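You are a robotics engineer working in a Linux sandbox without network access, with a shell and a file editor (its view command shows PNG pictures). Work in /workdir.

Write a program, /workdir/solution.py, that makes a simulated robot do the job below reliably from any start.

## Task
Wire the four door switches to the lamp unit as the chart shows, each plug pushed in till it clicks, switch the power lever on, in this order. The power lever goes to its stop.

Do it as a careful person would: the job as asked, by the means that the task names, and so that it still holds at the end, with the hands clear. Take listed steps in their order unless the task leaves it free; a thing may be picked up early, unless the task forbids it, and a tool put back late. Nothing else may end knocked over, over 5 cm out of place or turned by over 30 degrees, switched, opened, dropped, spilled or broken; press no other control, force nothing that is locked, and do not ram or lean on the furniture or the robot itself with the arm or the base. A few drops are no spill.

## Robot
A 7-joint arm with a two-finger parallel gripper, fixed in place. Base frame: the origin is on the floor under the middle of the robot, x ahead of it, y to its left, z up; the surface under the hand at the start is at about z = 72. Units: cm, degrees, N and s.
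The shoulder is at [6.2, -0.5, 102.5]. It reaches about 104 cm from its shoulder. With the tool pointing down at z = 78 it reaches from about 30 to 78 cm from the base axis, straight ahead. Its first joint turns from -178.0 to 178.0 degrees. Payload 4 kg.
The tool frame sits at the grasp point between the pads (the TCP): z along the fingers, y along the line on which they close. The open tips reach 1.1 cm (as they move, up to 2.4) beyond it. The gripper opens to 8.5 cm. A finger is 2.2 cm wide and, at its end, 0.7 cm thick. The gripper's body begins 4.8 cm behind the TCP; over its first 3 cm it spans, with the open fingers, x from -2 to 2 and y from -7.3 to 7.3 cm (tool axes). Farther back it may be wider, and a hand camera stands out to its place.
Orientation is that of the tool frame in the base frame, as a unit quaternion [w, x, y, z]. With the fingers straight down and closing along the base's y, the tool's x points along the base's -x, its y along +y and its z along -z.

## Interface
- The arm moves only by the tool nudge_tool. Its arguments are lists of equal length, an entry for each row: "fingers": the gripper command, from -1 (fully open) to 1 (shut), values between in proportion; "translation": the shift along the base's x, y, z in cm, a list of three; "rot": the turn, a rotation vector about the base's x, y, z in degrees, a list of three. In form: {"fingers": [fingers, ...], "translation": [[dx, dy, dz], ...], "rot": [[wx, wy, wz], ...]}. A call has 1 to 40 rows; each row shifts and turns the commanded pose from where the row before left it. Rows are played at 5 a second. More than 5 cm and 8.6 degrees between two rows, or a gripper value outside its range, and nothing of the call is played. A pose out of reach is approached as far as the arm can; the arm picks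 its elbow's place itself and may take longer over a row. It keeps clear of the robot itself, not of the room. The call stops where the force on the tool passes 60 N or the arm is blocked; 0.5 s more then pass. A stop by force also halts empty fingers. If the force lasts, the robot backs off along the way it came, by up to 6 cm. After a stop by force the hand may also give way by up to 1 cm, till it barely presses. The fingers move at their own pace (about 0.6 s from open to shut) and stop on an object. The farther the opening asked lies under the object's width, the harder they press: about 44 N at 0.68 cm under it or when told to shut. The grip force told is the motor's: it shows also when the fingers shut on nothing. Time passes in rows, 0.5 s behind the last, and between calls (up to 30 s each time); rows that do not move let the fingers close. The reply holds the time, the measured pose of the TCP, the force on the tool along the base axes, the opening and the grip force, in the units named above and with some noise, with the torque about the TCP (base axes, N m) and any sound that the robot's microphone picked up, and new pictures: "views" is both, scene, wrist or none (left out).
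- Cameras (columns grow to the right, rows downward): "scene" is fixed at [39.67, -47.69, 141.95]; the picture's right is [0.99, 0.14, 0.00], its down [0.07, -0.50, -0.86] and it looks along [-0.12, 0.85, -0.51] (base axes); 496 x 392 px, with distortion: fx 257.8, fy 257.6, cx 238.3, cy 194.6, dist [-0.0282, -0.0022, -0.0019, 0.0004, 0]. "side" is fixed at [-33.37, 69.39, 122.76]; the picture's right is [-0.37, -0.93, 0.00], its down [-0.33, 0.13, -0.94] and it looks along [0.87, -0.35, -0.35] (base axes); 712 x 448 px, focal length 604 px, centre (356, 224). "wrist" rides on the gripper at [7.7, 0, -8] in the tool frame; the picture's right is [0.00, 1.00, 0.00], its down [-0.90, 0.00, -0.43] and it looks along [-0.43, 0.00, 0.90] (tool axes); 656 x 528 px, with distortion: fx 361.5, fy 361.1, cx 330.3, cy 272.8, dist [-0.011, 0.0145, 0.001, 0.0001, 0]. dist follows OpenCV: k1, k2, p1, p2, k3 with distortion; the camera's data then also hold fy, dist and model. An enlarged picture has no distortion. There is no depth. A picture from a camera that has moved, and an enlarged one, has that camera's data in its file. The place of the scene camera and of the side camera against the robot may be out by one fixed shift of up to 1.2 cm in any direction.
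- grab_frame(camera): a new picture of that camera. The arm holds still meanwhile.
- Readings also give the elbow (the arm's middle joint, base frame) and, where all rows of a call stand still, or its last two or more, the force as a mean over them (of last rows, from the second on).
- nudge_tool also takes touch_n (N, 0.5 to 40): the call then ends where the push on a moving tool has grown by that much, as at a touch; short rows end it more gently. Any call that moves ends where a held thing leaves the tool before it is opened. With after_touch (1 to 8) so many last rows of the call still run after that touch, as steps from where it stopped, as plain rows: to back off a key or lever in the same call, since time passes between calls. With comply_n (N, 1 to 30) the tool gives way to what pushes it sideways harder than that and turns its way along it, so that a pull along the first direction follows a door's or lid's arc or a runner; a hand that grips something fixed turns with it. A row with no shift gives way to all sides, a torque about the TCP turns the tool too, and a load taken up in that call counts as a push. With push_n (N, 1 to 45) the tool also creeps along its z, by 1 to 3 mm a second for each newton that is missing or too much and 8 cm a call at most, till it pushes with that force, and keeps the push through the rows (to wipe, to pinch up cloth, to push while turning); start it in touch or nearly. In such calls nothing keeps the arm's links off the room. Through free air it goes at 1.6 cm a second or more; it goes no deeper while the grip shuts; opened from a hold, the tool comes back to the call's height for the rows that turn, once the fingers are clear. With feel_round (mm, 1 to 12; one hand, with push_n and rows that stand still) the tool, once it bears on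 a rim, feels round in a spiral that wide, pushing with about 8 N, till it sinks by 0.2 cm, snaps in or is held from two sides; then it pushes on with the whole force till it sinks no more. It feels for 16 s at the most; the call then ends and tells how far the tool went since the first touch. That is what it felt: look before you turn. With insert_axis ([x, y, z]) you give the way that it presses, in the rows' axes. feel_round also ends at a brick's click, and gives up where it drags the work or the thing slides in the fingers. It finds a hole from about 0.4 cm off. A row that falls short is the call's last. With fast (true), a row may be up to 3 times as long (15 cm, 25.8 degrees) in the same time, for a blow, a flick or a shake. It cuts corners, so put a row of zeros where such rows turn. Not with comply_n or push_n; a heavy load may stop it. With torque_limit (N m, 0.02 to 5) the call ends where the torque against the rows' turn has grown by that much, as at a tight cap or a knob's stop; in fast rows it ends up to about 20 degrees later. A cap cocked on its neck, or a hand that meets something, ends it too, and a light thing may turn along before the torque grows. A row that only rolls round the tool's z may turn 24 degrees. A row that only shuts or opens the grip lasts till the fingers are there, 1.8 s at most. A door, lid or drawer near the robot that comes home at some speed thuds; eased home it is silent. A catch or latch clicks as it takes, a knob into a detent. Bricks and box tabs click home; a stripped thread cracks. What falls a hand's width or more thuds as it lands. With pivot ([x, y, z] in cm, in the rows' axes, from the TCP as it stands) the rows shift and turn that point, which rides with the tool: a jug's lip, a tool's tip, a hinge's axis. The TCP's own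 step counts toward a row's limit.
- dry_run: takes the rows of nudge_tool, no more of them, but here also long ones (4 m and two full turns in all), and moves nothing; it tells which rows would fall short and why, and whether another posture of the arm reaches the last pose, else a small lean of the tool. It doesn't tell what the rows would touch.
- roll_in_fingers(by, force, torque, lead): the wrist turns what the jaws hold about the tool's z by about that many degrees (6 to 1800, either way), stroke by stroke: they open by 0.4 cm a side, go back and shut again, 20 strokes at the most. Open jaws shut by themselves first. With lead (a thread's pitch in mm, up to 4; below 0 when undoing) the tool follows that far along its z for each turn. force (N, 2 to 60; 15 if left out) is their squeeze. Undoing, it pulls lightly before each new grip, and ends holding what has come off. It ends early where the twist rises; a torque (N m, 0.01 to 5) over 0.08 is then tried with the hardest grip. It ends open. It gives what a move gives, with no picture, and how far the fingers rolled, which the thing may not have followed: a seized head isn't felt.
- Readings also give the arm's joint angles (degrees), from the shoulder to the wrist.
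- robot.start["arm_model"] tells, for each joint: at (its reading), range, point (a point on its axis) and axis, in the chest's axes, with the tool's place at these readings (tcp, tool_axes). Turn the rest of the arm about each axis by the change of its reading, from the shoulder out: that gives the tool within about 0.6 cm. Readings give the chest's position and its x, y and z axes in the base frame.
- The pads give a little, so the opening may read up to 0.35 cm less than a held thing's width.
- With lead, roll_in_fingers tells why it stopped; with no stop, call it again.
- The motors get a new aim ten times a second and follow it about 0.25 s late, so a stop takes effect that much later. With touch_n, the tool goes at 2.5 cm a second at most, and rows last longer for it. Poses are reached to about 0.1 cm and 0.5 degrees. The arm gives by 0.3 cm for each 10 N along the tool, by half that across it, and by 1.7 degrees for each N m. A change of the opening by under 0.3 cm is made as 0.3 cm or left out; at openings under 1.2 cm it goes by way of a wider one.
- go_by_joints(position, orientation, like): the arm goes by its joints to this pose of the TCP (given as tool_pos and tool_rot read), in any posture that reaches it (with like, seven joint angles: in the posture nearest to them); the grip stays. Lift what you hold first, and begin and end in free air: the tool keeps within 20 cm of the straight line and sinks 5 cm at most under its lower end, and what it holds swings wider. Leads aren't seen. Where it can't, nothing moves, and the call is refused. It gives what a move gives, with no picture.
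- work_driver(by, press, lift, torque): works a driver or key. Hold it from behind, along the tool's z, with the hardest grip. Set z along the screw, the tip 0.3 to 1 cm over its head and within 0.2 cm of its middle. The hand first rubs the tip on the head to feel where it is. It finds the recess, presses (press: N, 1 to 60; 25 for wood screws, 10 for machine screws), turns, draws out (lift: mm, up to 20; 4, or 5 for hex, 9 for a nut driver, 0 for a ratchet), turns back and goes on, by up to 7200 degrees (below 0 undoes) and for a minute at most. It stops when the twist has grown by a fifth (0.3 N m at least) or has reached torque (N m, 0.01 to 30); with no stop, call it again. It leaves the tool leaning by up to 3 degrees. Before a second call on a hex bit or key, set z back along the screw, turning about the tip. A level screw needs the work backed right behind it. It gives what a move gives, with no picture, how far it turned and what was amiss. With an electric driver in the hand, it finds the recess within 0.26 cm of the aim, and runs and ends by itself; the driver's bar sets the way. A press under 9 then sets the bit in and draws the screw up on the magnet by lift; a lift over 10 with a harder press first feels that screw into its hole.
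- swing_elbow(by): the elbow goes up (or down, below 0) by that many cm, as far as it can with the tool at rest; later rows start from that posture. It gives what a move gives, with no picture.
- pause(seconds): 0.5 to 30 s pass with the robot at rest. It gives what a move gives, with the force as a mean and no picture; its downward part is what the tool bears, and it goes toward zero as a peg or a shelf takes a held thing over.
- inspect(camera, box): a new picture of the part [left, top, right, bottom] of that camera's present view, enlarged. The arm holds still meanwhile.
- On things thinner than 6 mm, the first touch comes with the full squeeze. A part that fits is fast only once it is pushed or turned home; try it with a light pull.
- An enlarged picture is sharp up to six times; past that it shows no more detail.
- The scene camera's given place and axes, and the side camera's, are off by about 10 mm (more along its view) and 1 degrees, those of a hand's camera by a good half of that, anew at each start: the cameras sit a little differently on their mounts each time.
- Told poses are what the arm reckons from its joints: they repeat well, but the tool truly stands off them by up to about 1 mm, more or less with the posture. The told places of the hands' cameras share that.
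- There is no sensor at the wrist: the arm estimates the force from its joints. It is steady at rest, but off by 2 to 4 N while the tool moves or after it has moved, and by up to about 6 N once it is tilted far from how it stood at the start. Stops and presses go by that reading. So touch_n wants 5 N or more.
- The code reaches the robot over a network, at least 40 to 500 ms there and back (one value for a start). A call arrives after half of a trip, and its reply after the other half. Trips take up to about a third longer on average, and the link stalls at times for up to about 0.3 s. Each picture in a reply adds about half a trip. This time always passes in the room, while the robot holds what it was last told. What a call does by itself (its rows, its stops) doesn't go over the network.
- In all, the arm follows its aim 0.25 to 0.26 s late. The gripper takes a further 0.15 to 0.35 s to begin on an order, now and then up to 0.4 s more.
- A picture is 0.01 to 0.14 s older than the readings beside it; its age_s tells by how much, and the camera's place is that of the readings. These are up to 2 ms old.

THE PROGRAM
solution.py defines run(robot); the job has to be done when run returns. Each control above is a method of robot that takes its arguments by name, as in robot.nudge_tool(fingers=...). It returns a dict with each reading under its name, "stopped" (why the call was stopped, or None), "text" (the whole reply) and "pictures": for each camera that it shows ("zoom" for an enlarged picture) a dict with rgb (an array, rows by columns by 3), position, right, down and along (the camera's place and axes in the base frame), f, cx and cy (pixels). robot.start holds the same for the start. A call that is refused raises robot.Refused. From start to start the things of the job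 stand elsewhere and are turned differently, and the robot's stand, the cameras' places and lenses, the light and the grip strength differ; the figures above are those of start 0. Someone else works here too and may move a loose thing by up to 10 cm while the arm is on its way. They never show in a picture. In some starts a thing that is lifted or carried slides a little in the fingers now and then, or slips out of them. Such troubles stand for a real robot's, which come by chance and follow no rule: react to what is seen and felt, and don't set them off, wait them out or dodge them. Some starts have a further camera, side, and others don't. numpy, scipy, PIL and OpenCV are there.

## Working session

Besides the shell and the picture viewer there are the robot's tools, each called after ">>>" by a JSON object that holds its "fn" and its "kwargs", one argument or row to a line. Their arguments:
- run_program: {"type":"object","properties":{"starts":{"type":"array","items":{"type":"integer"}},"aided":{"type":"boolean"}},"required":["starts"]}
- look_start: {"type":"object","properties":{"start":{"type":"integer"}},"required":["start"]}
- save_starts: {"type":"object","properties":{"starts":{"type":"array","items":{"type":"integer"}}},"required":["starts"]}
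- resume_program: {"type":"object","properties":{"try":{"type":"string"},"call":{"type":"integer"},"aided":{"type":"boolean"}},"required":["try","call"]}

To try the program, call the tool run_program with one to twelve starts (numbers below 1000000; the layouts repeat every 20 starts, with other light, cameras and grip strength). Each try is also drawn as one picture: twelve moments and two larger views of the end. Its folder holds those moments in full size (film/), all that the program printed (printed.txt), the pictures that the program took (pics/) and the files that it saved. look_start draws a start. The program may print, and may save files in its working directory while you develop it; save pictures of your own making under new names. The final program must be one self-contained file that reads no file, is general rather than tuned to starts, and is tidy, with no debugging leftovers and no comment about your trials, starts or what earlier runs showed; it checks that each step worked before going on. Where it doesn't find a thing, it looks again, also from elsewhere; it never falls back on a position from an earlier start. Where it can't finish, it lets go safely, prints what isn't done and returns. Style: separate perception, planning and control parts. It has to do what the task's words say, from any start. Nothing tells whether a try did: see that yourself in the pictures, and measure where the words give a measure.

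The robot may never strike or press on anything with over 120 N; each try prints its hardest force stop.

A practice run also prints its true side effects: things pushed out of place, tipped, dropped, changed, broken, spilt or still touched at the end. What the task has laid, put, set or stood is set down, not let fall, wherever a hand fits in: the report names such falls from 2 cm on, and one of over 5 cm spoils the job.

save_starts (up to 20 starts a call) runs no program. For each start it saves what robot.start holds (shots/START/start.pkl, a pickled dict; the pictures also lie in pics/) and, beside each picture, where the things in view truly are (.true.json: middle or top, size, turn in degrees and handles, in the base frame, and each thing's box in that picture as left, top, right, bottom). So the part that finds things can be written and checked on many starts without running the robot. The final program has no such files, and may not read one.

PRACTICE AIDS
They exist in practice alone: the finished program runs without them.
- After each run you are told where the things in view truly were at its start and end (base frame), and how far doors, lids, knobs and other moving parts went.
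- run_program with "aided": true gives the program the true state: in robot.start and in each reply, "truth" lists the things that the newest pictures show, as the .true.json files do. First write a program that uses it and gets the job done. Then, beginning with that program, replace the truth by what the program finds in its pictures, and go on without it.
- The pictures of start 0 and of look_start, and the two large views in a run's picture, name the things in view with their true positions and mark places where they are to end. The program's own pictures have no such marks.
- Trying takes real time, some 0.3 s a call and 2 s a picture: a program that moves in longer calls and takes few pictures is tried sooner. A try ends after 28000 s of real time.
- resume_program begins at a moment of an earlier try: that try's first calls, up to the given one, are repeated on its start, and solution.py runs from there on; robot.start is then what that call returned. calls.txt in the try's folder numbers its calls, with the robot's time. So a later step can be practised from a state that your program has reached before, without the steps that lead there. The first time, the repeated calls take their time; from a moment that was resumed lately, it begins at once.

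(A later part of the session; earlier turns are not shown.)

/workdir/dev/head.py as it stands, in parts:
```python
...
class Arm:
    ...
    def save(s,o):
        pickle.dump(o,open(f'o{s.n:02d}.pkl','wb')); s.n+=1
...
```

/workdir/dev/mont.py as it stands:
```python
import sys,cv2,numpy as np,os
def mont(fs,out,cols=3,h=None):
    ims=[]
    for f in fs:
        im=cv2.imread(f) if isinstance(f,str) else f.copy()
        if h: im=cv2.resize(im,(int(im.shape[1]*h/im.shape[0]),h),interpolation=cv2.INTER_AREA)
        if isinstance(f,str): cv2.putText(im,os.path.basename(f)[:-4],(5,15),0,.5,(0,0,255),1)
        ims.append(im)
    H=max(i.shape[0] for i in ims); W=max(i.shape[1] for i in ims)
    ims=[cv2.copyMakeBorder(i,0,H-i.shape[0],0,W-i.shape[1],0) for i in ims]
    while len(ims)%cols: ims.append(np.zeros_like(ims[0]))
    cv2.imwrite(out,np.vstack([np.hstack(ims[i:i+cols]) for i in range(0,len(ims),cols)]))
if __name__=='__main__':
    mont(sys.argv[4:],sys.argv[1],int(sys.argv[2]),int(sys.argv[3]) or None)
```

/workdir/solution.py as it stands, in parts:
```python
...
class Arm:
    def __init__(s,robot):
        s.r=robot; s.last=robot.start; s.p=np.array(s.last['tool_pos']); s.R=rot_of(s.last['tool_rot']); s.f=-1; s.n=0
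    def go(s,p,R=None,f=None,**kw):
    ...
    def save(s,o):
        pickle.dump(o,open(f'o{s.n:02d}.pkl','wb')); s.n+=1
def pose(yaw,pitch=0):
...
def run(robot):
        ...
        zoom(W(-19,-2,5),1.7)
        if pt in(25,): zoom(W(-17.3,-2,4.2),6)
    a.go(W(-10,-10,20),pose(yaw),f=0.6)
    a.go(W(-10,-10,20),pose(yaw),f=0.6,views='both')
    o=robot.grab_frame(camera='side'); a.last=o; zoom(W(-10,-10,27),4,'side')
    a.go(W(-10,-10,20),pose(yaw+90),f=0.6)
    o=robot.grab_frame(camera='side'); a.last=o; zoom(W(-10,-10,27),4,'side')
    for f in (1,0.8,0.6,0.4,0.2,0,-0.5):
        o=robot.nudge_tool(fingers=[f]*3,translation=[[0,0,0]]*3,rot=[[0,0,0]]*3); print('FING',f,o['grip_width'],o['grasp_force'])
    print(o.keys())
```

View /workdir/dev/a.png

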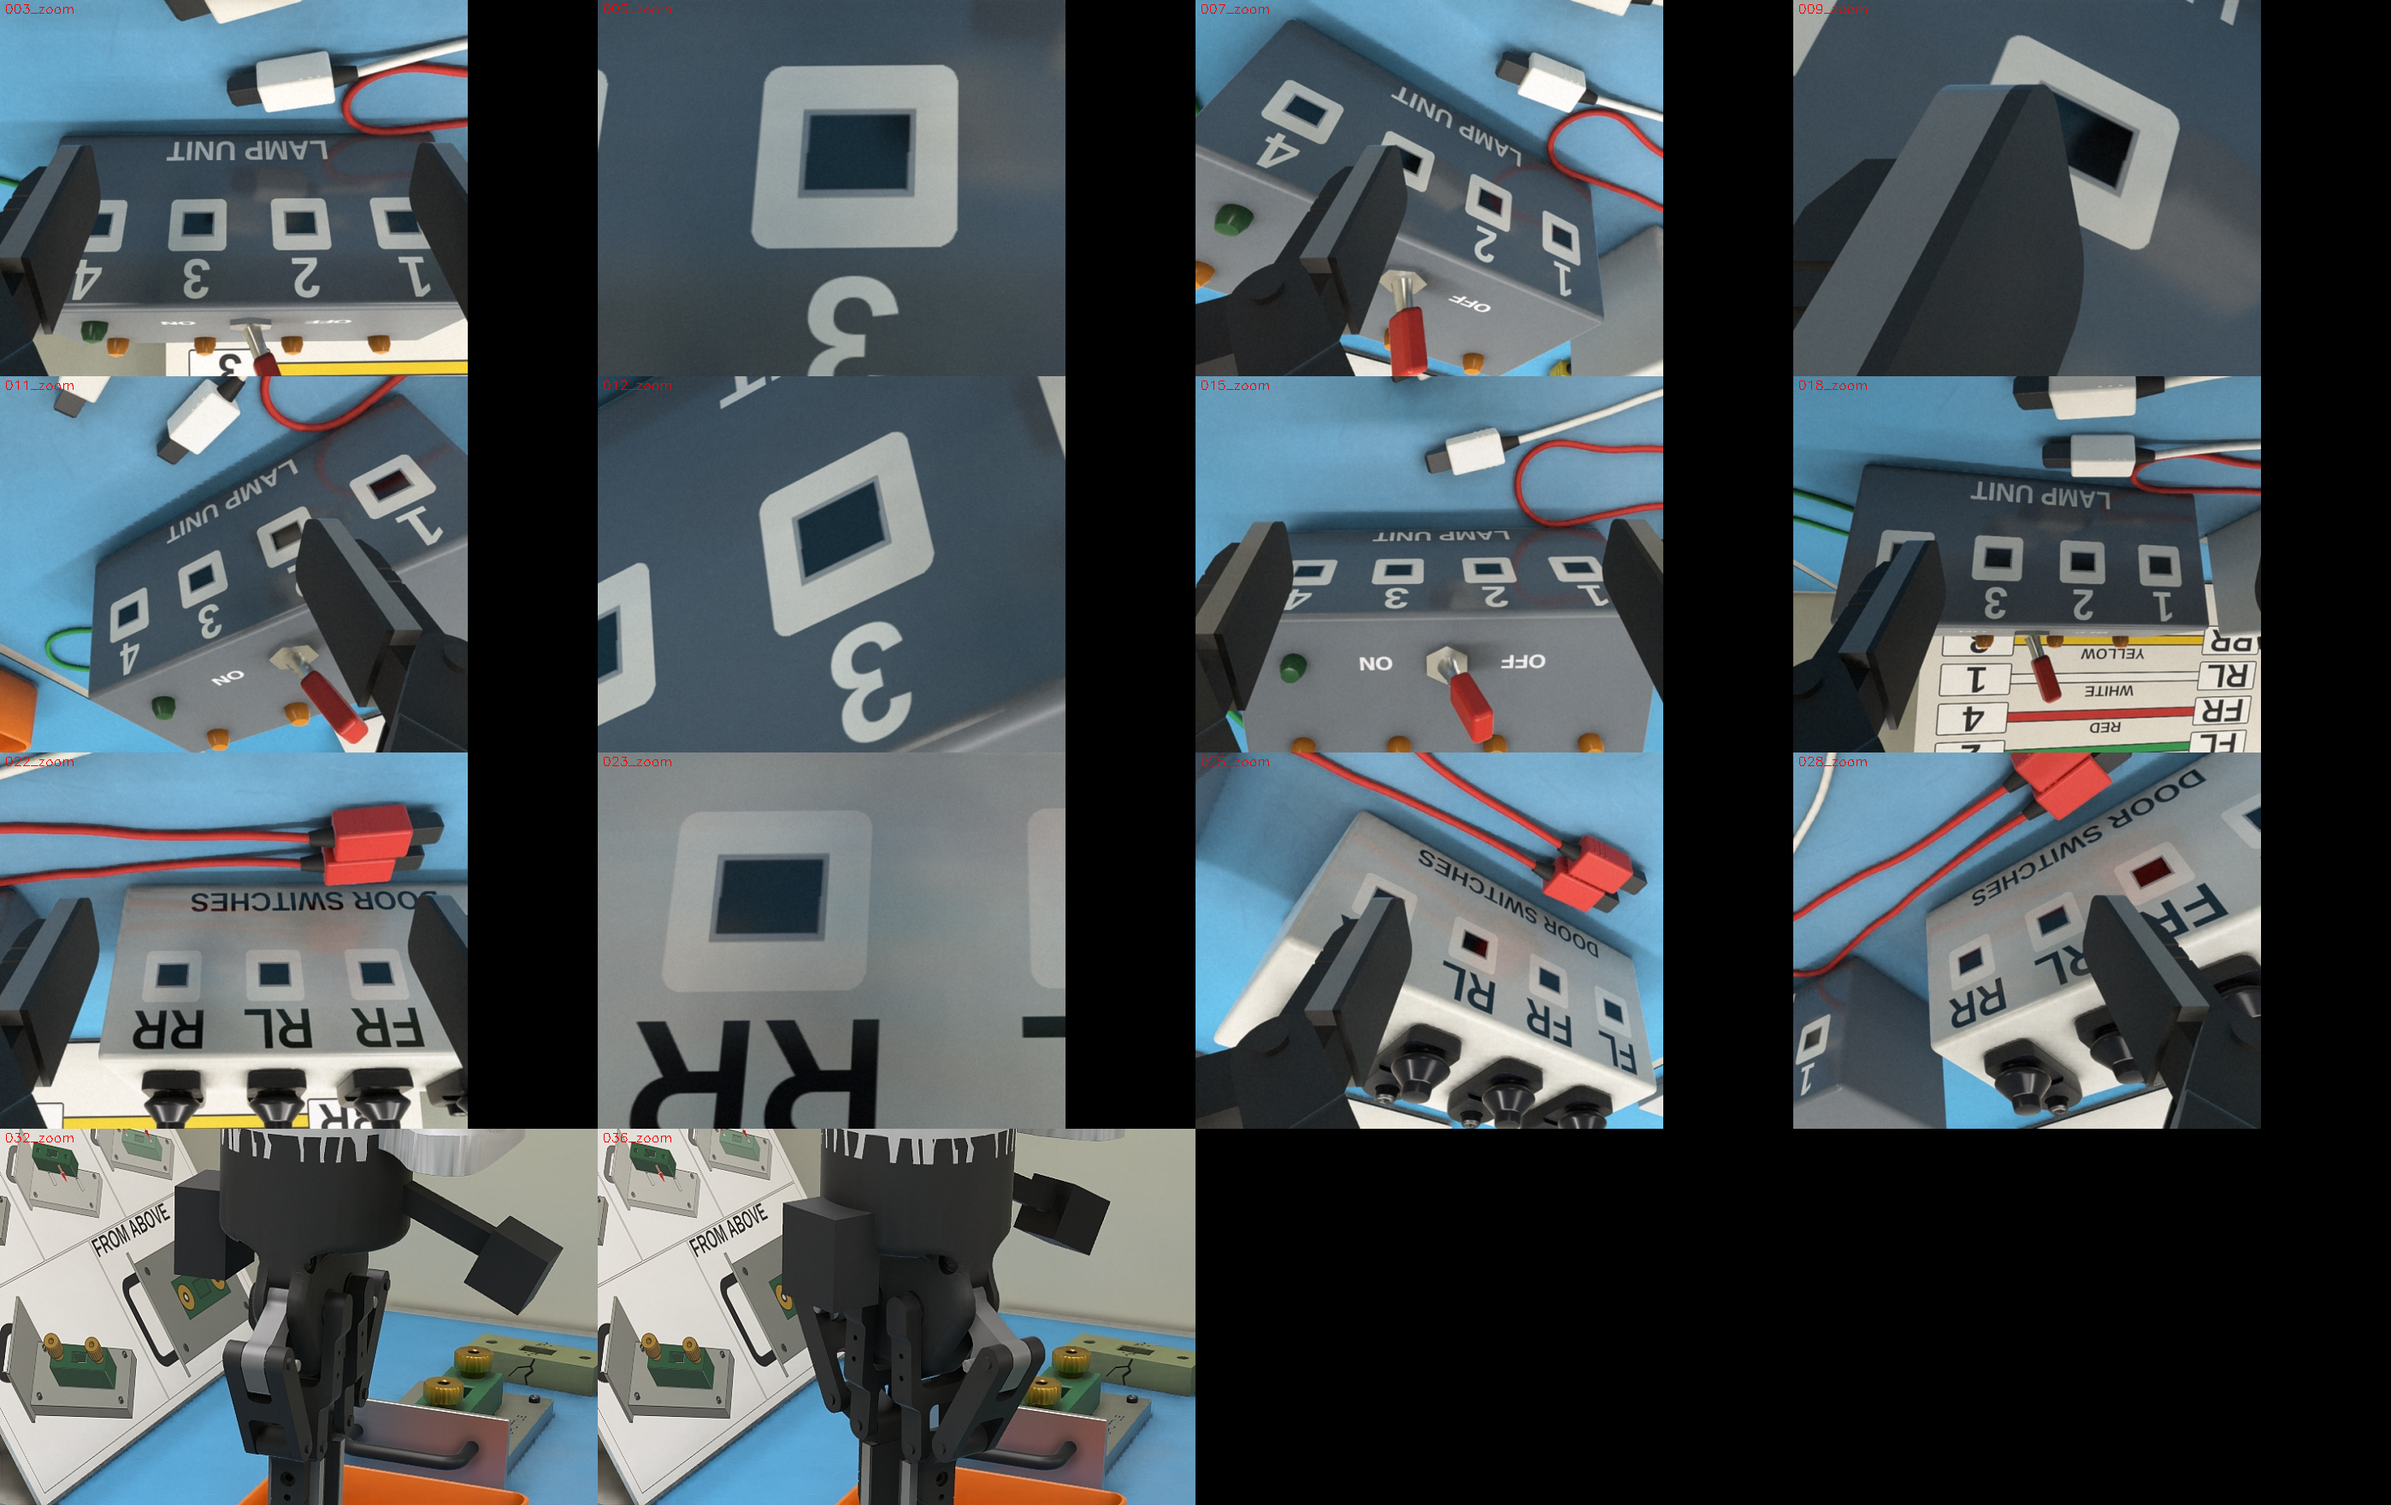

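```bash
cd /workdir; cat > dev/geo.py <<'E'
import numpy as np, cv2, pickle, glob, json
from scipy.spatial.transform import Rotation as Rot
from scipy.optimize import least_squares
from scipy.ndimage import map_coordinates
class V:
    def __init__(s,p):
        s.rgb=p['rgb']; s.pos=np.array(p['position'],float); R=np.array([p['right'],p['down'],p['along']],float).T
        U,_,Vt=np.linalg.svd(R); s.R=U@Vt
        s.f=p['f']; s.fy=p.get('fy',s.f); s.c=np.array([p['cx'],p['cy']]); s.d=np.array(p.get('dist',np.zeros(5)),float)
        s.g=cv2.GaussianBlur(s.rgb.astype(np.float32).mean(2),(0,0),0.8)
    def proj(s,P,he=np.zeros(6)):
        R=s.R@Rot.from_rotvec(he[3:]).as_matrix(); q=(P-s.pos-s.R@he[:3])@R
        x=q[...,0]/q[...,2]; y=q[...,1]/q[...,2]; r2=x*x+y*y; k1,k2,p1,p2,k3=s.d
        k=1+r2*(k1+r2*(k2+r2*k3))
        return np.stack([s.f*(x*k+2*p1*x*y+p2*(r2+2*x*x)),s.fy*(y*k+p1*(r2+2*y*y)+2*p2*x*y)],-1)+s.c
def load(run,cams=('wrist','zoom')):
    out=[]
    for f in sorted(glob.glob(f'/workdir/runs/{run}/o*.pkl')):
        o=pickle.load(open(f,'rb'))
        for c,p in o['pictures'].items():
            if c in cams and np.linalg.norm(p['position']-np.array(o['tool_pos']))<15: v=V(p); v.o=o; v.name=f[-7:-4]+c; out.append(v)
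    return out
E
cat > dev/g1.py <<'E'
from geo import *
vs=load('003_start0')+load('002_start0')
def frame(b):
    a=np.array([np.cos(b[2]),np.sin(b[2]),0]); u=np.array([a[1],-a[0],0]); return np.array([b[0],b[1],0]),u,a
P=np.array([51.1,36.9]); a=np.array([1,1])/2**.5; u=np.array([1,-1])/2**.5
box=[np.r_[P-2*a,np.pi/4],np.r_[P-2*a-19*u,np.pi/4]]
Z=np.array([0,0,1.])
# blobs
dets=[]
for v in vs:
    g=v.g; c=[]
    for th in (60,80,100):
        n,lab,st,cen=cv2.connectedComponentsWithStats((g<th).astype(np.uint8))
        for i in range(1,n):
            if st[i,4]<30 or st[i,4]>60000: continue
            m=(lab==i).astype(np.uint8); cn=cv2.findContours(m,0,1)[0][0]
            ap=cv2.approxPolyDP(cn,0.04*cv2.arcLength(cn,True),True)
            if len(ap)==4 and cv2.contourArea(cn)>0.93*cv2.contourArea(cv2.convexHull(cn)): c.append((cen[i],st[i,4]))
    for b in range(2):
        o,uu,aa=frame(box[b])
        for k in range(4):
            p=o+uu*(k-1.5)*3.4+Z*76.2; px=v.proj(p); sc=v.f/np.linalg.norm(p-v.pos)
            cc=[x for x in c if np.linalg.norm(x[0]-px)<1.5*sc and 0.2*sc*sc<x[1]<1.2*sc*sc]
            if cc: dets.append((v,b,k,min(cc,key=lambda x:np.linalg.norm(x[0]-px))[0],sc))
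print(len(dets))
def res(x):
    r=[]
    for v,b,k,c,sc in dets:
        o,uu,aa=frame(x[6+3*b:9+3*b]); r.append((v.proj(o+uu*(k-1.5)*x[12]+Z*x[13+b],x[:6])-c)/sc)
    return np.ravel(r)
x=np.r_[np.zeros(6),box[0],box[1],3.4,76.2,76.2]
s=least_squares(res,x,loss='cauchy',f_scale=0.2);s=least_squares(res,s.x,loss='cauchy',f_scale=0.03); x=s.x
print(np.round(x,3),np.degrees(x[3:6]),np.degrees(x[[8,11]]), np.median(abs(s.fun)))
for b in range(2): d=x[6+3*b:8+3*b]-P; print(d@u,d@a)
np.save('x0.npy',x)
print(np.round(np.abs(s.fun).reshape(-1,2).max(1),2))
# rectified faces
out=[]
for v in vs:
  for b in range(2):
    if v.name in ('o01zoom','o14zoom','o16zoom','o02zoom','o12zoom','o15zoom') :
        o,uu,aa=frame(x[6+3*b:9+3*b]); X,Zz=np.meshgrid(np.arange(-9,9,.02),np.arange(83,71,-.02))
        px=v.proj(o+X[...,None]*uu+Zz[...,None]*Z,x[:6]).astype(np.float32)
        im=cv2.remap(v.rgb,px[...,0],px[...,1],1)
        if (im.sum(2)>0).mean()>0.02:
            for t in range(-8,9): cv2.line(im,(int((t+9)*50),0),(int((t+9)*50),600),(255,255,0) if t else (255,0,0),1)
            for t in range(72,83): cv2.line(im,(0,int((83-t)*50)),(900,int((83-t)*50)),(255,255,0) if t!=72 else (255,0,0),1)
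            cv2.putText(im,v.name,(5,20),0,.7,(255,0,0),2); out.append(im[...,::-1])
from mont import mont
mont(out[:6],'a.png',2)
E
cd dev; python3 g1.py
```

```text
Traceback (most recent call last):
  File "/workdir/dev/g1.py", line 2, in <module>
    vs=load('003_start0')+load('002_start0')
       ~~~~^^^^^^^^^^^^^^
  File "/workdir/dev/geo.py", line 21, in load
    if c in cams and np.linalg.norm(p['position']-np.array(o['tool_pos']))<15: v=V(p); v.o=o; v.name=f[-7:-4]+c; out.append(v)
                                                           ~^^^^^^^^^^^^
KeyError: 'tool_pos'
```

View /workdir/dev/a.png

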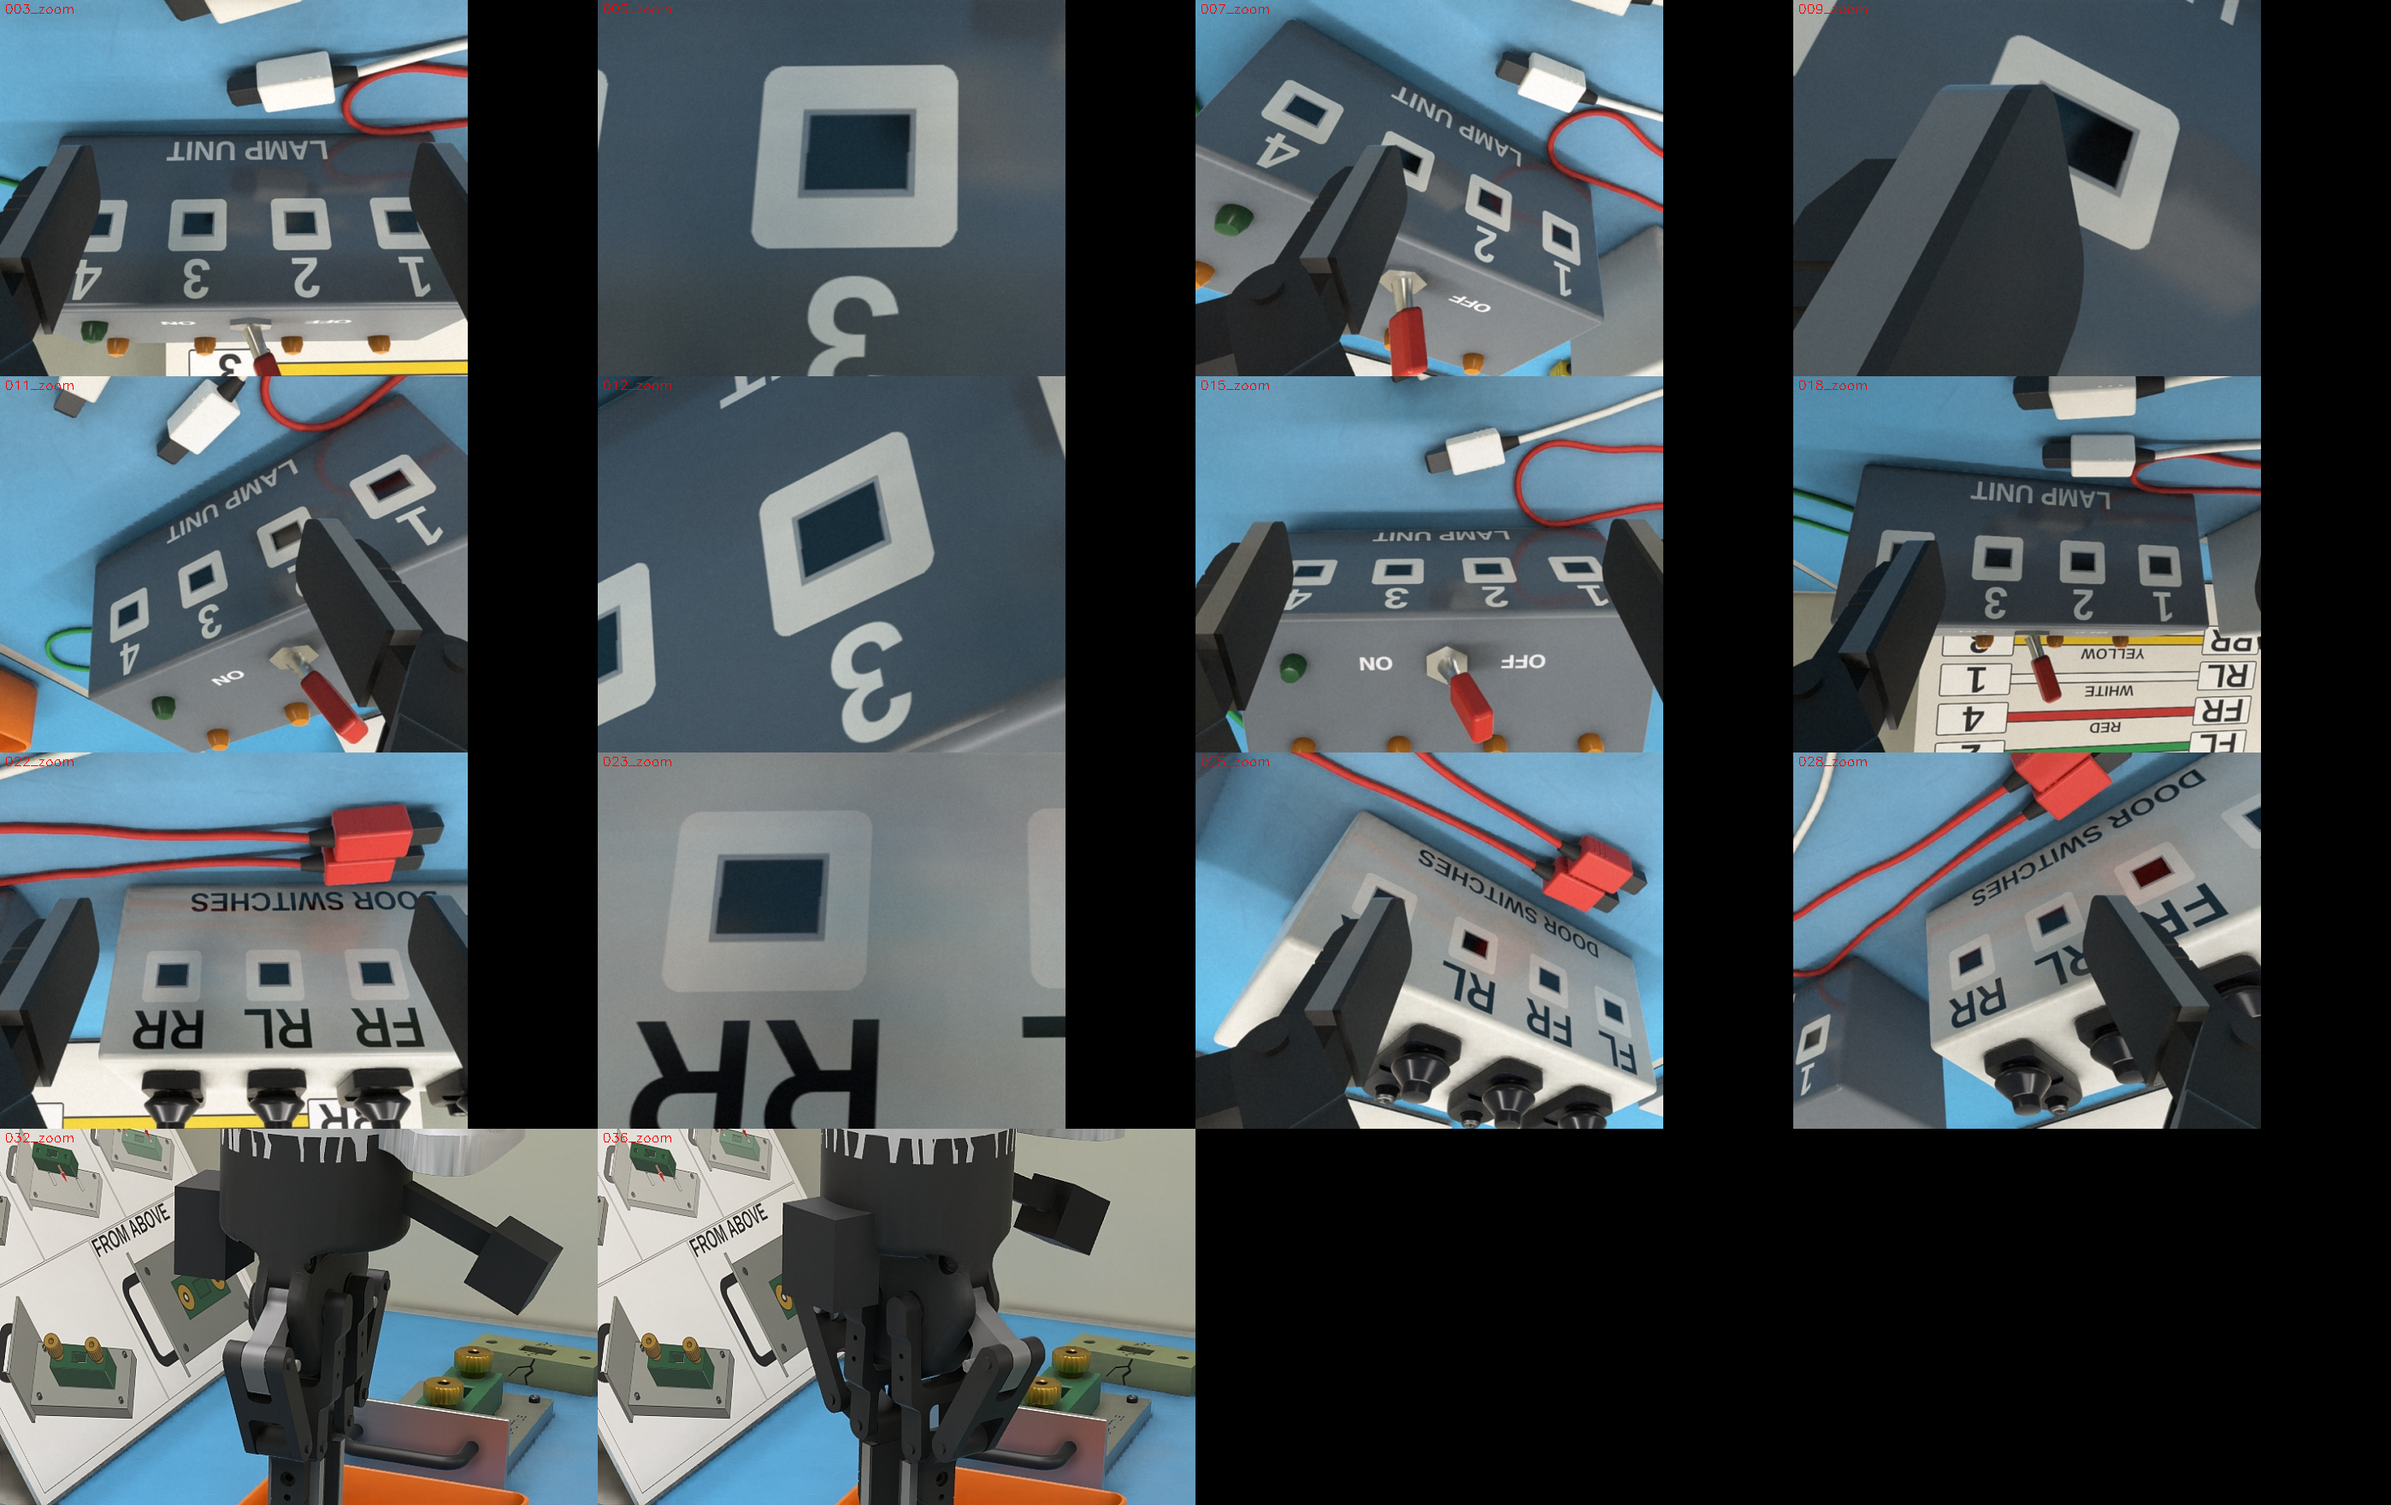

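```bash
cd /workdir/dev; sed -i "s/np.linalg.norm(p\['position'\]-np.array(o\['tool_pos'\]))<15/p['position'][0]>-20/" geo.py; python3 g1.py
```

```text
81
[-4.8400e-01  1.8300e-01 -2.2000e-01 -1.0000e-02  2.0000e-03  6.0000e-03
  4.9408e+01  3.5325e+01  7.8800e-01  3.6646e+01  4.8035e+01  7.8800e-01
  4.0030e+00  7.6270e+01  7.6271e+01] [-0.55286659  0.12464536  0.3256651 ] [45.14692355 45.12250462] 0.010640687720623616
-0.0828845426559042 -2.3097705810072733
-18.09462546967866 -2.34702235920203
[0.03 0.03 0.03 0.02 0.04 0.01 0.02 0.02 0.03 0.01 0.02 0.02 0.01 0.03
 0.34 0.01 0.02 0.02 0.01 0.01 0.03 0.04 0.01 0.01 0.01 0.01 0.02 0.02
 0.04 0.02 0.02 0.01 0.02 0.04 0.03 0.02 0.02 0.01 0.01 0.01 0.01 0.01
 0.   0.04 0.04 0.02 0.01 0.01 0.01 0.01 0.   0.01 0.03 0.01 0.01 0.
 0.01 0.02 0.01 0.01 0.03 0.01 0.01 0.01 0.03 0.01 0.02 0.06 0.06 0.03
 0.03 0.04 0.04 0.02 0.03 0.   0.04 0.02 0.02 0.02 0.23]
```

View /workdir/dev/a.png

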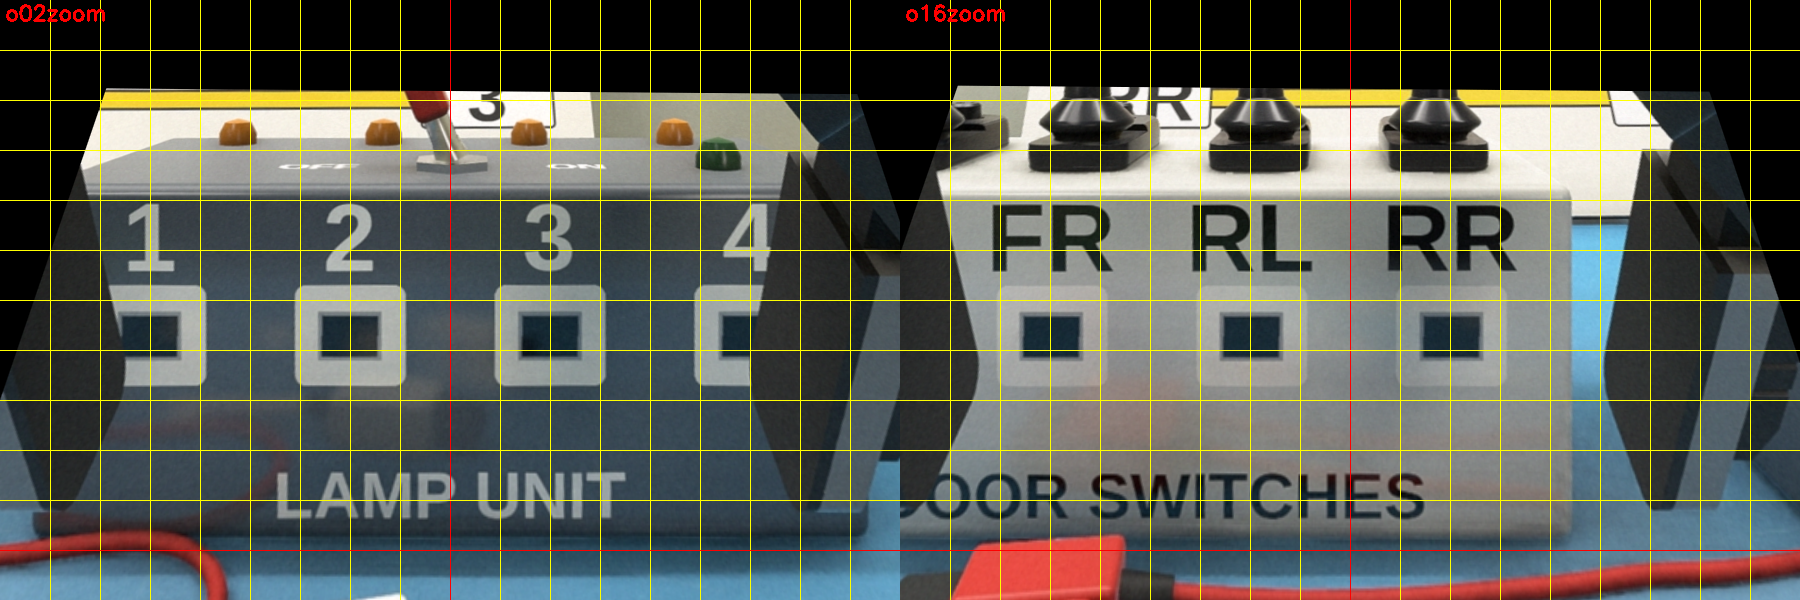

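```bash
cd /workdir; cat > dev/head.py <<'E'
import numpy as np, pickle, time
from scipy.spatial.transform import Rotation as Rot
np.set_printoptions(suppress=True,linewidth=200)
def rot_of(q): return Rot.from_quat([q[1],q[2],q[3],q[0]])
KNOWN=('t:','tool_pos','tool_rot','ft_force','moment','grip_w','grasp_f','joint angles','elbow','joints allow','chest','mean force')
Z=np.array([0,0,1.])
class Arm:
    def __init__(s,robot):
        s.r=robot; s.last=robot.start; s.sync(); s.f=-1; s.n=0; s.T=robot.start.get('truth')
    def sync(s): s.p=np.array(s.last['tool_pos']); s.R=rot_of(s.last['tool_rot'])
    def rep(s,o,tag):
        s.last=o
        print(s.n,tag,'t',o['t'],'pos',np.round(s.B(o['tool_pos']),2),'F',np.round(s.Rb.T@o['ft_force'],1),'M',o['moment'],'w',o['grip_width'],o['grasp_force'],'q',np.round(o['joint angles']).astype(int),[l for l in o['text'].split('\n') if not l.startswith(KNOWN)],o['stopped'] or '')
        if o['pictures']: s.save(o)
        if o.get('truth'): s.T=o['truth']
        return o
    def go(s,p,R=None,f=None,step=4,tag='go',**kw):
        R=s.R if R is None else R
        if f is not None: s.f=f
        d=np.array(p)-s.p; w=np.degrees((R*s.R.inv()).as_rotvec())
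        n=int(min(40,max(1,np.ceil(np.linalg.norm(d)/step),np.ceil(np.linalg.norm(w)/8))))
        o=s.r.nudge_tool(fingers=[s.f]*n,translation=[(d/n).tolist()]*n,rot=[(w/n).tolist()]*n,**kw)
        s.p=np.array(p,float); s.R=R; s.rep(o,tag)
        if o['stopped'] or 'out of reach' in o['text']: s.sync()
        return o
    def grip(s,w,**kw):
        s.f=1-2*w/8.5
        return s.rep(s.r.nudge_tool(fingers=[s.f]*2,translation=[[0,0,0]]*2,rot=[[0,0,0]]*2,**kw),'grip')
    def save(s,o):
        pickle.dump(o,open(f'o{s.n:02d}.pkl','wb')); s.n+=1
    def bench(s,P,yaw):
        s.yaw=yaw; a=np.radians(yaw); s.Rb=np.array([[np.sin(a),-np.cos(a),0],[np.cos(a),np.sin(a),0],[0,0,1]]).T; s.P=np.array([P[0],P[1],72.])
    def W(s,x,y,h): return s.P+s.Rb@np.array([x,y,h])
    def B(s,p): return s.Rb.T@(np.array(p)-s.P)
    def pose(s,yaw,pitch=0): return Rot.from_euler('z',yaw+s.yaw,degrees=True)*Rot.from_euler('y',180-pitch,degrees=True)
    def zoom(s,pt,k,cam='wrist'):
        pic=s.last['pictures'].get(cam) or s.r.start['pictures'][cam]; d=np.array(pt)-pic['position']; zz=d@pic['along']
        x=pic['cx']+pic['f']*(d@pic['right'])/zz; y=pic['cy']+pic['f']*(d@pic['down'])/zz
        H,Wd=pic['rgb'].shape[:2]; w=Wd/k/2; h=H/k/2
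        x=np.clip(x,w,Wd-w); y=np.clip(y,h,H-h)
        o=s.r.inspect(camera=cam,box=[int(x-w),int(y-h),int(x+w),int(y+h)]); s.save(o); return o
    def plugs(s,c):
        out=[]
        for x in s.T:
            if x['name']==c+' plug':
                out.append((s.B(x['centre']),(x['yaw']+90-s.yaw+180)%360-180,x)); print('   ',c,np.round(out[-1][0],1),out[-1][1],x['tilt'],x['foot_top_z'])
        return out
    def pick(s,c,yaw,pitch=10,op=3.2,lift=8):
        d=np.array([-np.sin(np.radians(yaw)),np.cos(np.radians(yaw)),0]); t=np.radians(pitch)
        h=2.4*np.cos(t)+1.0*np.sin(t)+0.15
        b=np.array([c[0],c[1],0])-d*0.8-d*np.tan(t)*(h-0.65)
        s.off=(np.array([c[0],c[1],0])+d*1.9-b)@d, h-0.65
        s.go(s.W(b[0],b[1],h+6),s.pose(yaw,pitch),f=1-2*op/8.5)
        s.go(s.W(b[0],b[1],h+1))
        s.go(s.W(b[0],b[1],h),touch_n=8,views='wrist'); s.grip(0)
        s.go(s.W(b[0],b[1],h+lift),views='wrist')
    def insert(s,x,pitch=10,dx=0,dz=0,y0=-2.31):
        h=4.2+s.off[1]+dz; y=y0-s.off[0]; x=x+dx
        s.go(s.W(x,y-3,h+4),s.pose(0,pitch))
        s.go(s.W(x,y-0.5,h),views='wrist'); s.zoom(s.W(x,y0-1.5,4.2),2.5)
        for i in range(1):
            s.go(s.W(x,y+2.2,h),step=0.15,touch_n=30,tag='push',views='wrist')
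E
cp dev/head.py solution.py; cat >> solution.py <<'E'
def run(robot):
    a=Arm(robot)
    L=[x for x in a.T if x['name']=='power lever'][0]
    a.bench(L['pivot'],np.degrees(np.arctan2(L['axis'][1],L['axis'][0])))
    R=a.pose(0); q=R.as_quat()[[3,0,1,2]]
    a.rep(robot.go_by_joints(position=a.W(-10,-10,30).tolist(),orientation=q.tolist(),like=[80,40,55,80,145,-75,20]),'joints'); a.sync()
    a.go(a.p,views='both')
    c,y,_=a.plugs('white')[1]
    a.pick(c,y); a.zoom(a.p+a.R.apply([0,0,1.8]),3); a.zoom(a.p-4*Z,2,'side')
    a.insert(-6.08); a.zoom(a.p-4*Z,2,'side')
    a.sync(); a.grip(3); a.go(a.p+Z*12,views='both'); a.zoom(a.W(-6,-8,2),2,'side')
    ps=a.plugs('white'); c,y,_=min(ps,key=lambda p:p[0][2])
    a.pick(c,y); a.zoom(a.p+a.R.apply([0,0,1.8]),3); a.zoom(a.p-4*Z,2,'side')
    a.insert(-20.1,y0=-2.35); a.zoom(a.p-4*Z,2,'side')
    a.sync(); a.grip(3); a.go(a.p+Z*12,views='both'); a.zoom(a.W(-12,-8,2),2,'side');a.plugs('white')
E
```

```text
(no output)
```

>>> {"fn": "run_program", "kwargs": {
  "starts": [0],
  "aided": true
}}

```text
start 0: the program ran to its end; ended at 68 s after 32 calls; force stops 0; side effects: none; picture: runs/004_start0/film.png
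truly, at the start (base frame, cm): green test lead middle [64.9, 34.7, 72.2]; green plug middle [64.3, 46.6, 72.6], turned -9.0 degrees; green plug middle [68.9, 45.9, 72.6], turned -9.0 degrees; red test lead middle [38.9, 42.1, 72.2]; red plug middle [29.3, 49.2, 72.6], turned 52.0 degrees; red plug middle [30.6, 50.3, 72.6], turned 52.0 degrees; white test lead middle [34.1, 35.9, 72.2]; white plug middle [45.7, 33.1, 72.6], turned -121.0 degrees; white plug middle [43.6, 28.5, 72.6], turned -114.0 degrees; yellow test lead middle [35.8, 63.6, 72.3]; yellow plug middle [43.0, 68.2, 72.6], turned -29.0 degrees; yellow plug middle [47.0, 66.0, 72.6], turned -29.0 degrees; power lever middle [50.6, 37.4, 81.1], turned to -22.0 degrees (shut -22.0, open 22.0)
truly, at the end (base frame, cm): green test lead middle [64.9, 34.7, 72.2]; green plug middle [64.3, 46.6, 72.6], turned -9.0 degrees; green plug middle [68.9, 45.9, 72.6], turned -9.0 degrees; red test lead middle [38.9, 42.1, 72.2]; red plug middle [29.3, 49.2, 72.6], turned 52.0 degrees; red plug middle [30.6, 50.3, 72.6], turned 52.0 degrees; white test lead middle [34.9, 35.8, 73.1]; white plug middle [45.7, 33.1, 72.6], turned -120.0 degrees; white plug middle [44.8, 39.1, 76.2], turned -45.0 degrees; yellow test lead middle [35.8, 63.6, 72.3]; yellow plug middle [43.0, 68.2, 72.6], turned -29.0 degrees; yellow plug middle [47.0, 66.0, 72.6], turned -29.0 degrees; power lever middle [50.6, 37.4, 81.1], turned to -22.0 degrees (shut -22.0, open 22.0); green unlock button middle [7.8, 63.6, 73.0], turned -51.0 degrees; white guide frame middle [13.1, 71.1, 74.1], turned -47.0 degrees; silver bezel middle [19.8, 77.8, 72.6], turned -42.0 degrees
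truly, parts that move: power lever turns from -22 (shut) to 22 (open) degrees: -22 at the start, -22 to -22 on the way, -22 at the end
0.9  1.4] M [0.27, -0.03, -0.14] w 1.58 43.7 q [ 84  50  66 106 131 -52 -23] [] 
5 go t 27.0 pos [-6.05 -8.36 10.33] F [-0.1  0.2  0.5] M [0.03, -0.06, -0.07] w 1.58 43.9 q [ 74  41  44 106 134 -40  40] [] 
5 go t 28.5 pos [-6.09 -5.88  6.3 ] F [-1.1 -0.6  0.9] M [-0.03, -0.19, -0.08] w 1.58 43.8 q [ 70  47  40 102 130 -38  42] [] 
7 push t 34.0 pos [-6.05 -4.04  6.36] F [  0.4 -20.8  10.4] M [0.1, 0.08, -0.08] w 1.58 44.1 q [ 70  49  41  97 132 -42  39] ['heard: snap'] 
9 grip t 37.2 pos [-6.04 -4.04  6.36] F [ 0.8 -0.6  1.4] M [0.18, -0.01, -0.12] w 2.95 0.1 q [ 70  49  40  98 132 -42  39] [] 
9 go t 39.0 pos [-6.02 -3.08 18.39] F [-0.4  0.5  1.2] M [-0.08, 0.05, -0.21] w 2.95 0.1 q [ 74  40  49  90 142 -56  30] [] 
    white [-1.1 -6.5  0.6] -75.0 90 [72.0, 73.3]
    white [-6.  -2.9  4.2] 0.0 89 [75.5, 76.9]
11 go t 43.2 pos [-2.23 -5.8   8.64] F [-0.4 -0.5  1.5] M [0.19, 0.11, -0.08] w 3.28 0.0 q [ 82  59  65  94 129 -58 -36] [] 
11 go t 44.6 pos [-2.41 -5.69  5.23] F [ -1.8 -11.3  30.7] M [1.35, -0.56, 0.35] w 3.24 0.1 q [ 81  60  62  97 124 -52 -32] [] 
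11 go t 46.1 pos [-2.35 -5.59  5.2 ] F [ 0.1 -1.6  4.2] M [0.27, 0.17, 0.01] w 3.28 0.1 q [ 81  59  61  98 123 -50 -30] ["stopped in row 1: the force on the tool changed by as much as was asked; the commanded pose now lies on the row's line, as far along as the tool got"] stopped in row 1: the force on the tool changed by as much as was asked; the commanded pose now lies on the row's line, as far along as the tool got
12 grip t 48.3 pos [-2.35 -5.63  5.12] F [ 0.5 -0.9  2.2] M [0.24, 0.04, -0.11] w 0.0 35.5 q [ 81  60  61  98 123 -50 -30] [] 
12 go t 49.8 pos [-2.28 -6.81 10.61] F [-0.6 -1.1  1.8] M [0.12, -0.07, -0.09] w 0.0 35.2 q [ 84  54  66  99 129 -55 -32] [] 
15 go t 54.7 pos [-20.22  -8.44  10.18] F [-0.4  0.2  1.5] M [0.2, -0.04, -0.13] w 0.0 35.3 q [ 92  44  46 102 137 -42  19] [] 
15 go t 56.1 pos [-20.12  -5.95   6.01] F [ 0.5 -0.2  1.2] M [0.09, -0.07, -0.03] w 0.0 35.8 q [ 88  50  42  98 134 -40  21] [] 
17 push t 61.8 pos [-20.11  -3.68   6.15] F [  0.8 -11.4   4.6] M [-0.08, -0.04, -0.06] w 0.0 35.7 q [ 86  52  42  93 135 -43  19] [] 
19 grip t 65.2 pos [-20.15  -3.7    6.11] F [-1.2 -3.   0.3] M [-0.05, -0.21, -0.04] w 2.99 0.0 q [ 86  52  42  93 135 -44  19] [] 
19 go t 67.0 pos [-20.15  -3.14  18.17] F [-0.5 -0.6  1.1] M [0.1, -0.07, -0.14] w 2.99 0.1 q [ 90  43  50  86 144 -58  12] [] 
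    white [-1.1 -6.5  0.6] -75.0 90 [72.0, 73.3]
    white [-6.  -2.9  4.2] 0.0 89 [75.5, 76.9]
```

```bash
cd /workdir/runs/004_start0; head -12 printed.txt | cut -c1-260; ls pics/*.png | tr '\n' ' '; cd pics; python3 /workdir/dev/mont.py /workdir/dev/a.png 4 400 $(ls *.png | grep -v -E "^000|scene" | head -16)
```

```text
0 joints t 11.7 pos [-10.    -9.98  29.96] F [0.6 0.4 0.9] M [0.12, 0.09, -0.01] w 8.53 0.0 q [ 84  32  58  81 153 -81  19] [] 
0 go t 12.9 pos [-10.    -9.98  29.97] F [0.6 0.4 0.9] M [0.12, 0.09, -0.02] w 8.53 0.2 q [ 84  32  58  81 153 -81  19] [] 
    white [-1.1 -6.5  0.6] -76.0 90 [72.0, 73.3]
    white [  0.6 -11.2   0.6] -69.0 90 [72.0, 73.3]
1 go t 16.2 pos [ -0.42 -11.65   8.73] F [-0.2 -0.2  1.8] M [0.07, 0.06, 0.03] w 3.24 0.1 q [ 83  53  65 107 128 -51 -21] [] 
1 go t 17.7 pos [ -0.43 -11.7    3.72] F [-0.3  0.3  2.9] M [0.03, 0.07, 0.06] w 3.24 0.1 q [ 80  57  59 108 122 -45 -17] [] 
1 go t 19.1 pos [ -0.45 -11.71   2.75] F [-0.6 -0.6  1.9] M [0.05, -0.13, 0.11] w 3.24 0.2 q [ 80  58  58 108 120 -44 -16] [] 
2 grip t 21.2 pos [ -0.47 -11.68   2.8 ] F [-0.2 -0.1  1.5] M [0.08, -0.06, 0.04] w 1.58 44.2 q [ 80  58  58 108 120 -44 -16] [] 
2 go t 22.5 pos [ -0.4  -11.72  10.77] F [ 0.1 -0.9  1.4] M [0.27, -0.03, -0.14] w 1.58 43.7 q [ 84  50  66 106 131 -52 -23] [] 
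5 go t 27.0 pos [-6.05 -8.36 10.33] F [-0.1  0.2  0.5] M [0.03, -0.06, -0.07] w 1.58 43.9 q [ 74  41  44 106 134 -40  40] [] 
5 go t 28.5 pos [-6.09 -5.88  6.3 ] F [-1.1 -0.6  0.9] M [-0.03, -0.19, -0.08] w 1.58 43.8 q [ 70  47  40 102 130 -38  42] [] 
7 push t 34.0 pos [-6.05 -4.04  6.36] F [  0.4 -20.8  10.4] M [0.1, 0.08, -0.08] w 1.58 44.1 q [ 70  49  41  97 132 -42  39] ['heard: snap'] 
pics/000_scene.png pics/000_side.png pics/000_wrist.png pics/003_scene.png pics/003_wrist.png pics/006_wrist.png pics/009_wrist.png pics/010_zoom.png pics/011_zoom.png pics/014_wrist.png pics/015_zoom.png pics/016_wrist.png pics/018_zoom.png pics/020_scene.png pics/020_wrist.png pics/021_zoom.png pics/025_wrist.png pics/027_wrist.png pics/029_zoom.png pics/030_zoom.png pics/032_wrist.png pics/034_zoom.png pics/035_wrist.png pics/037_zoom.png pics/039_scene.png pics/039_wrist.png pics/040_zoom.png 
```

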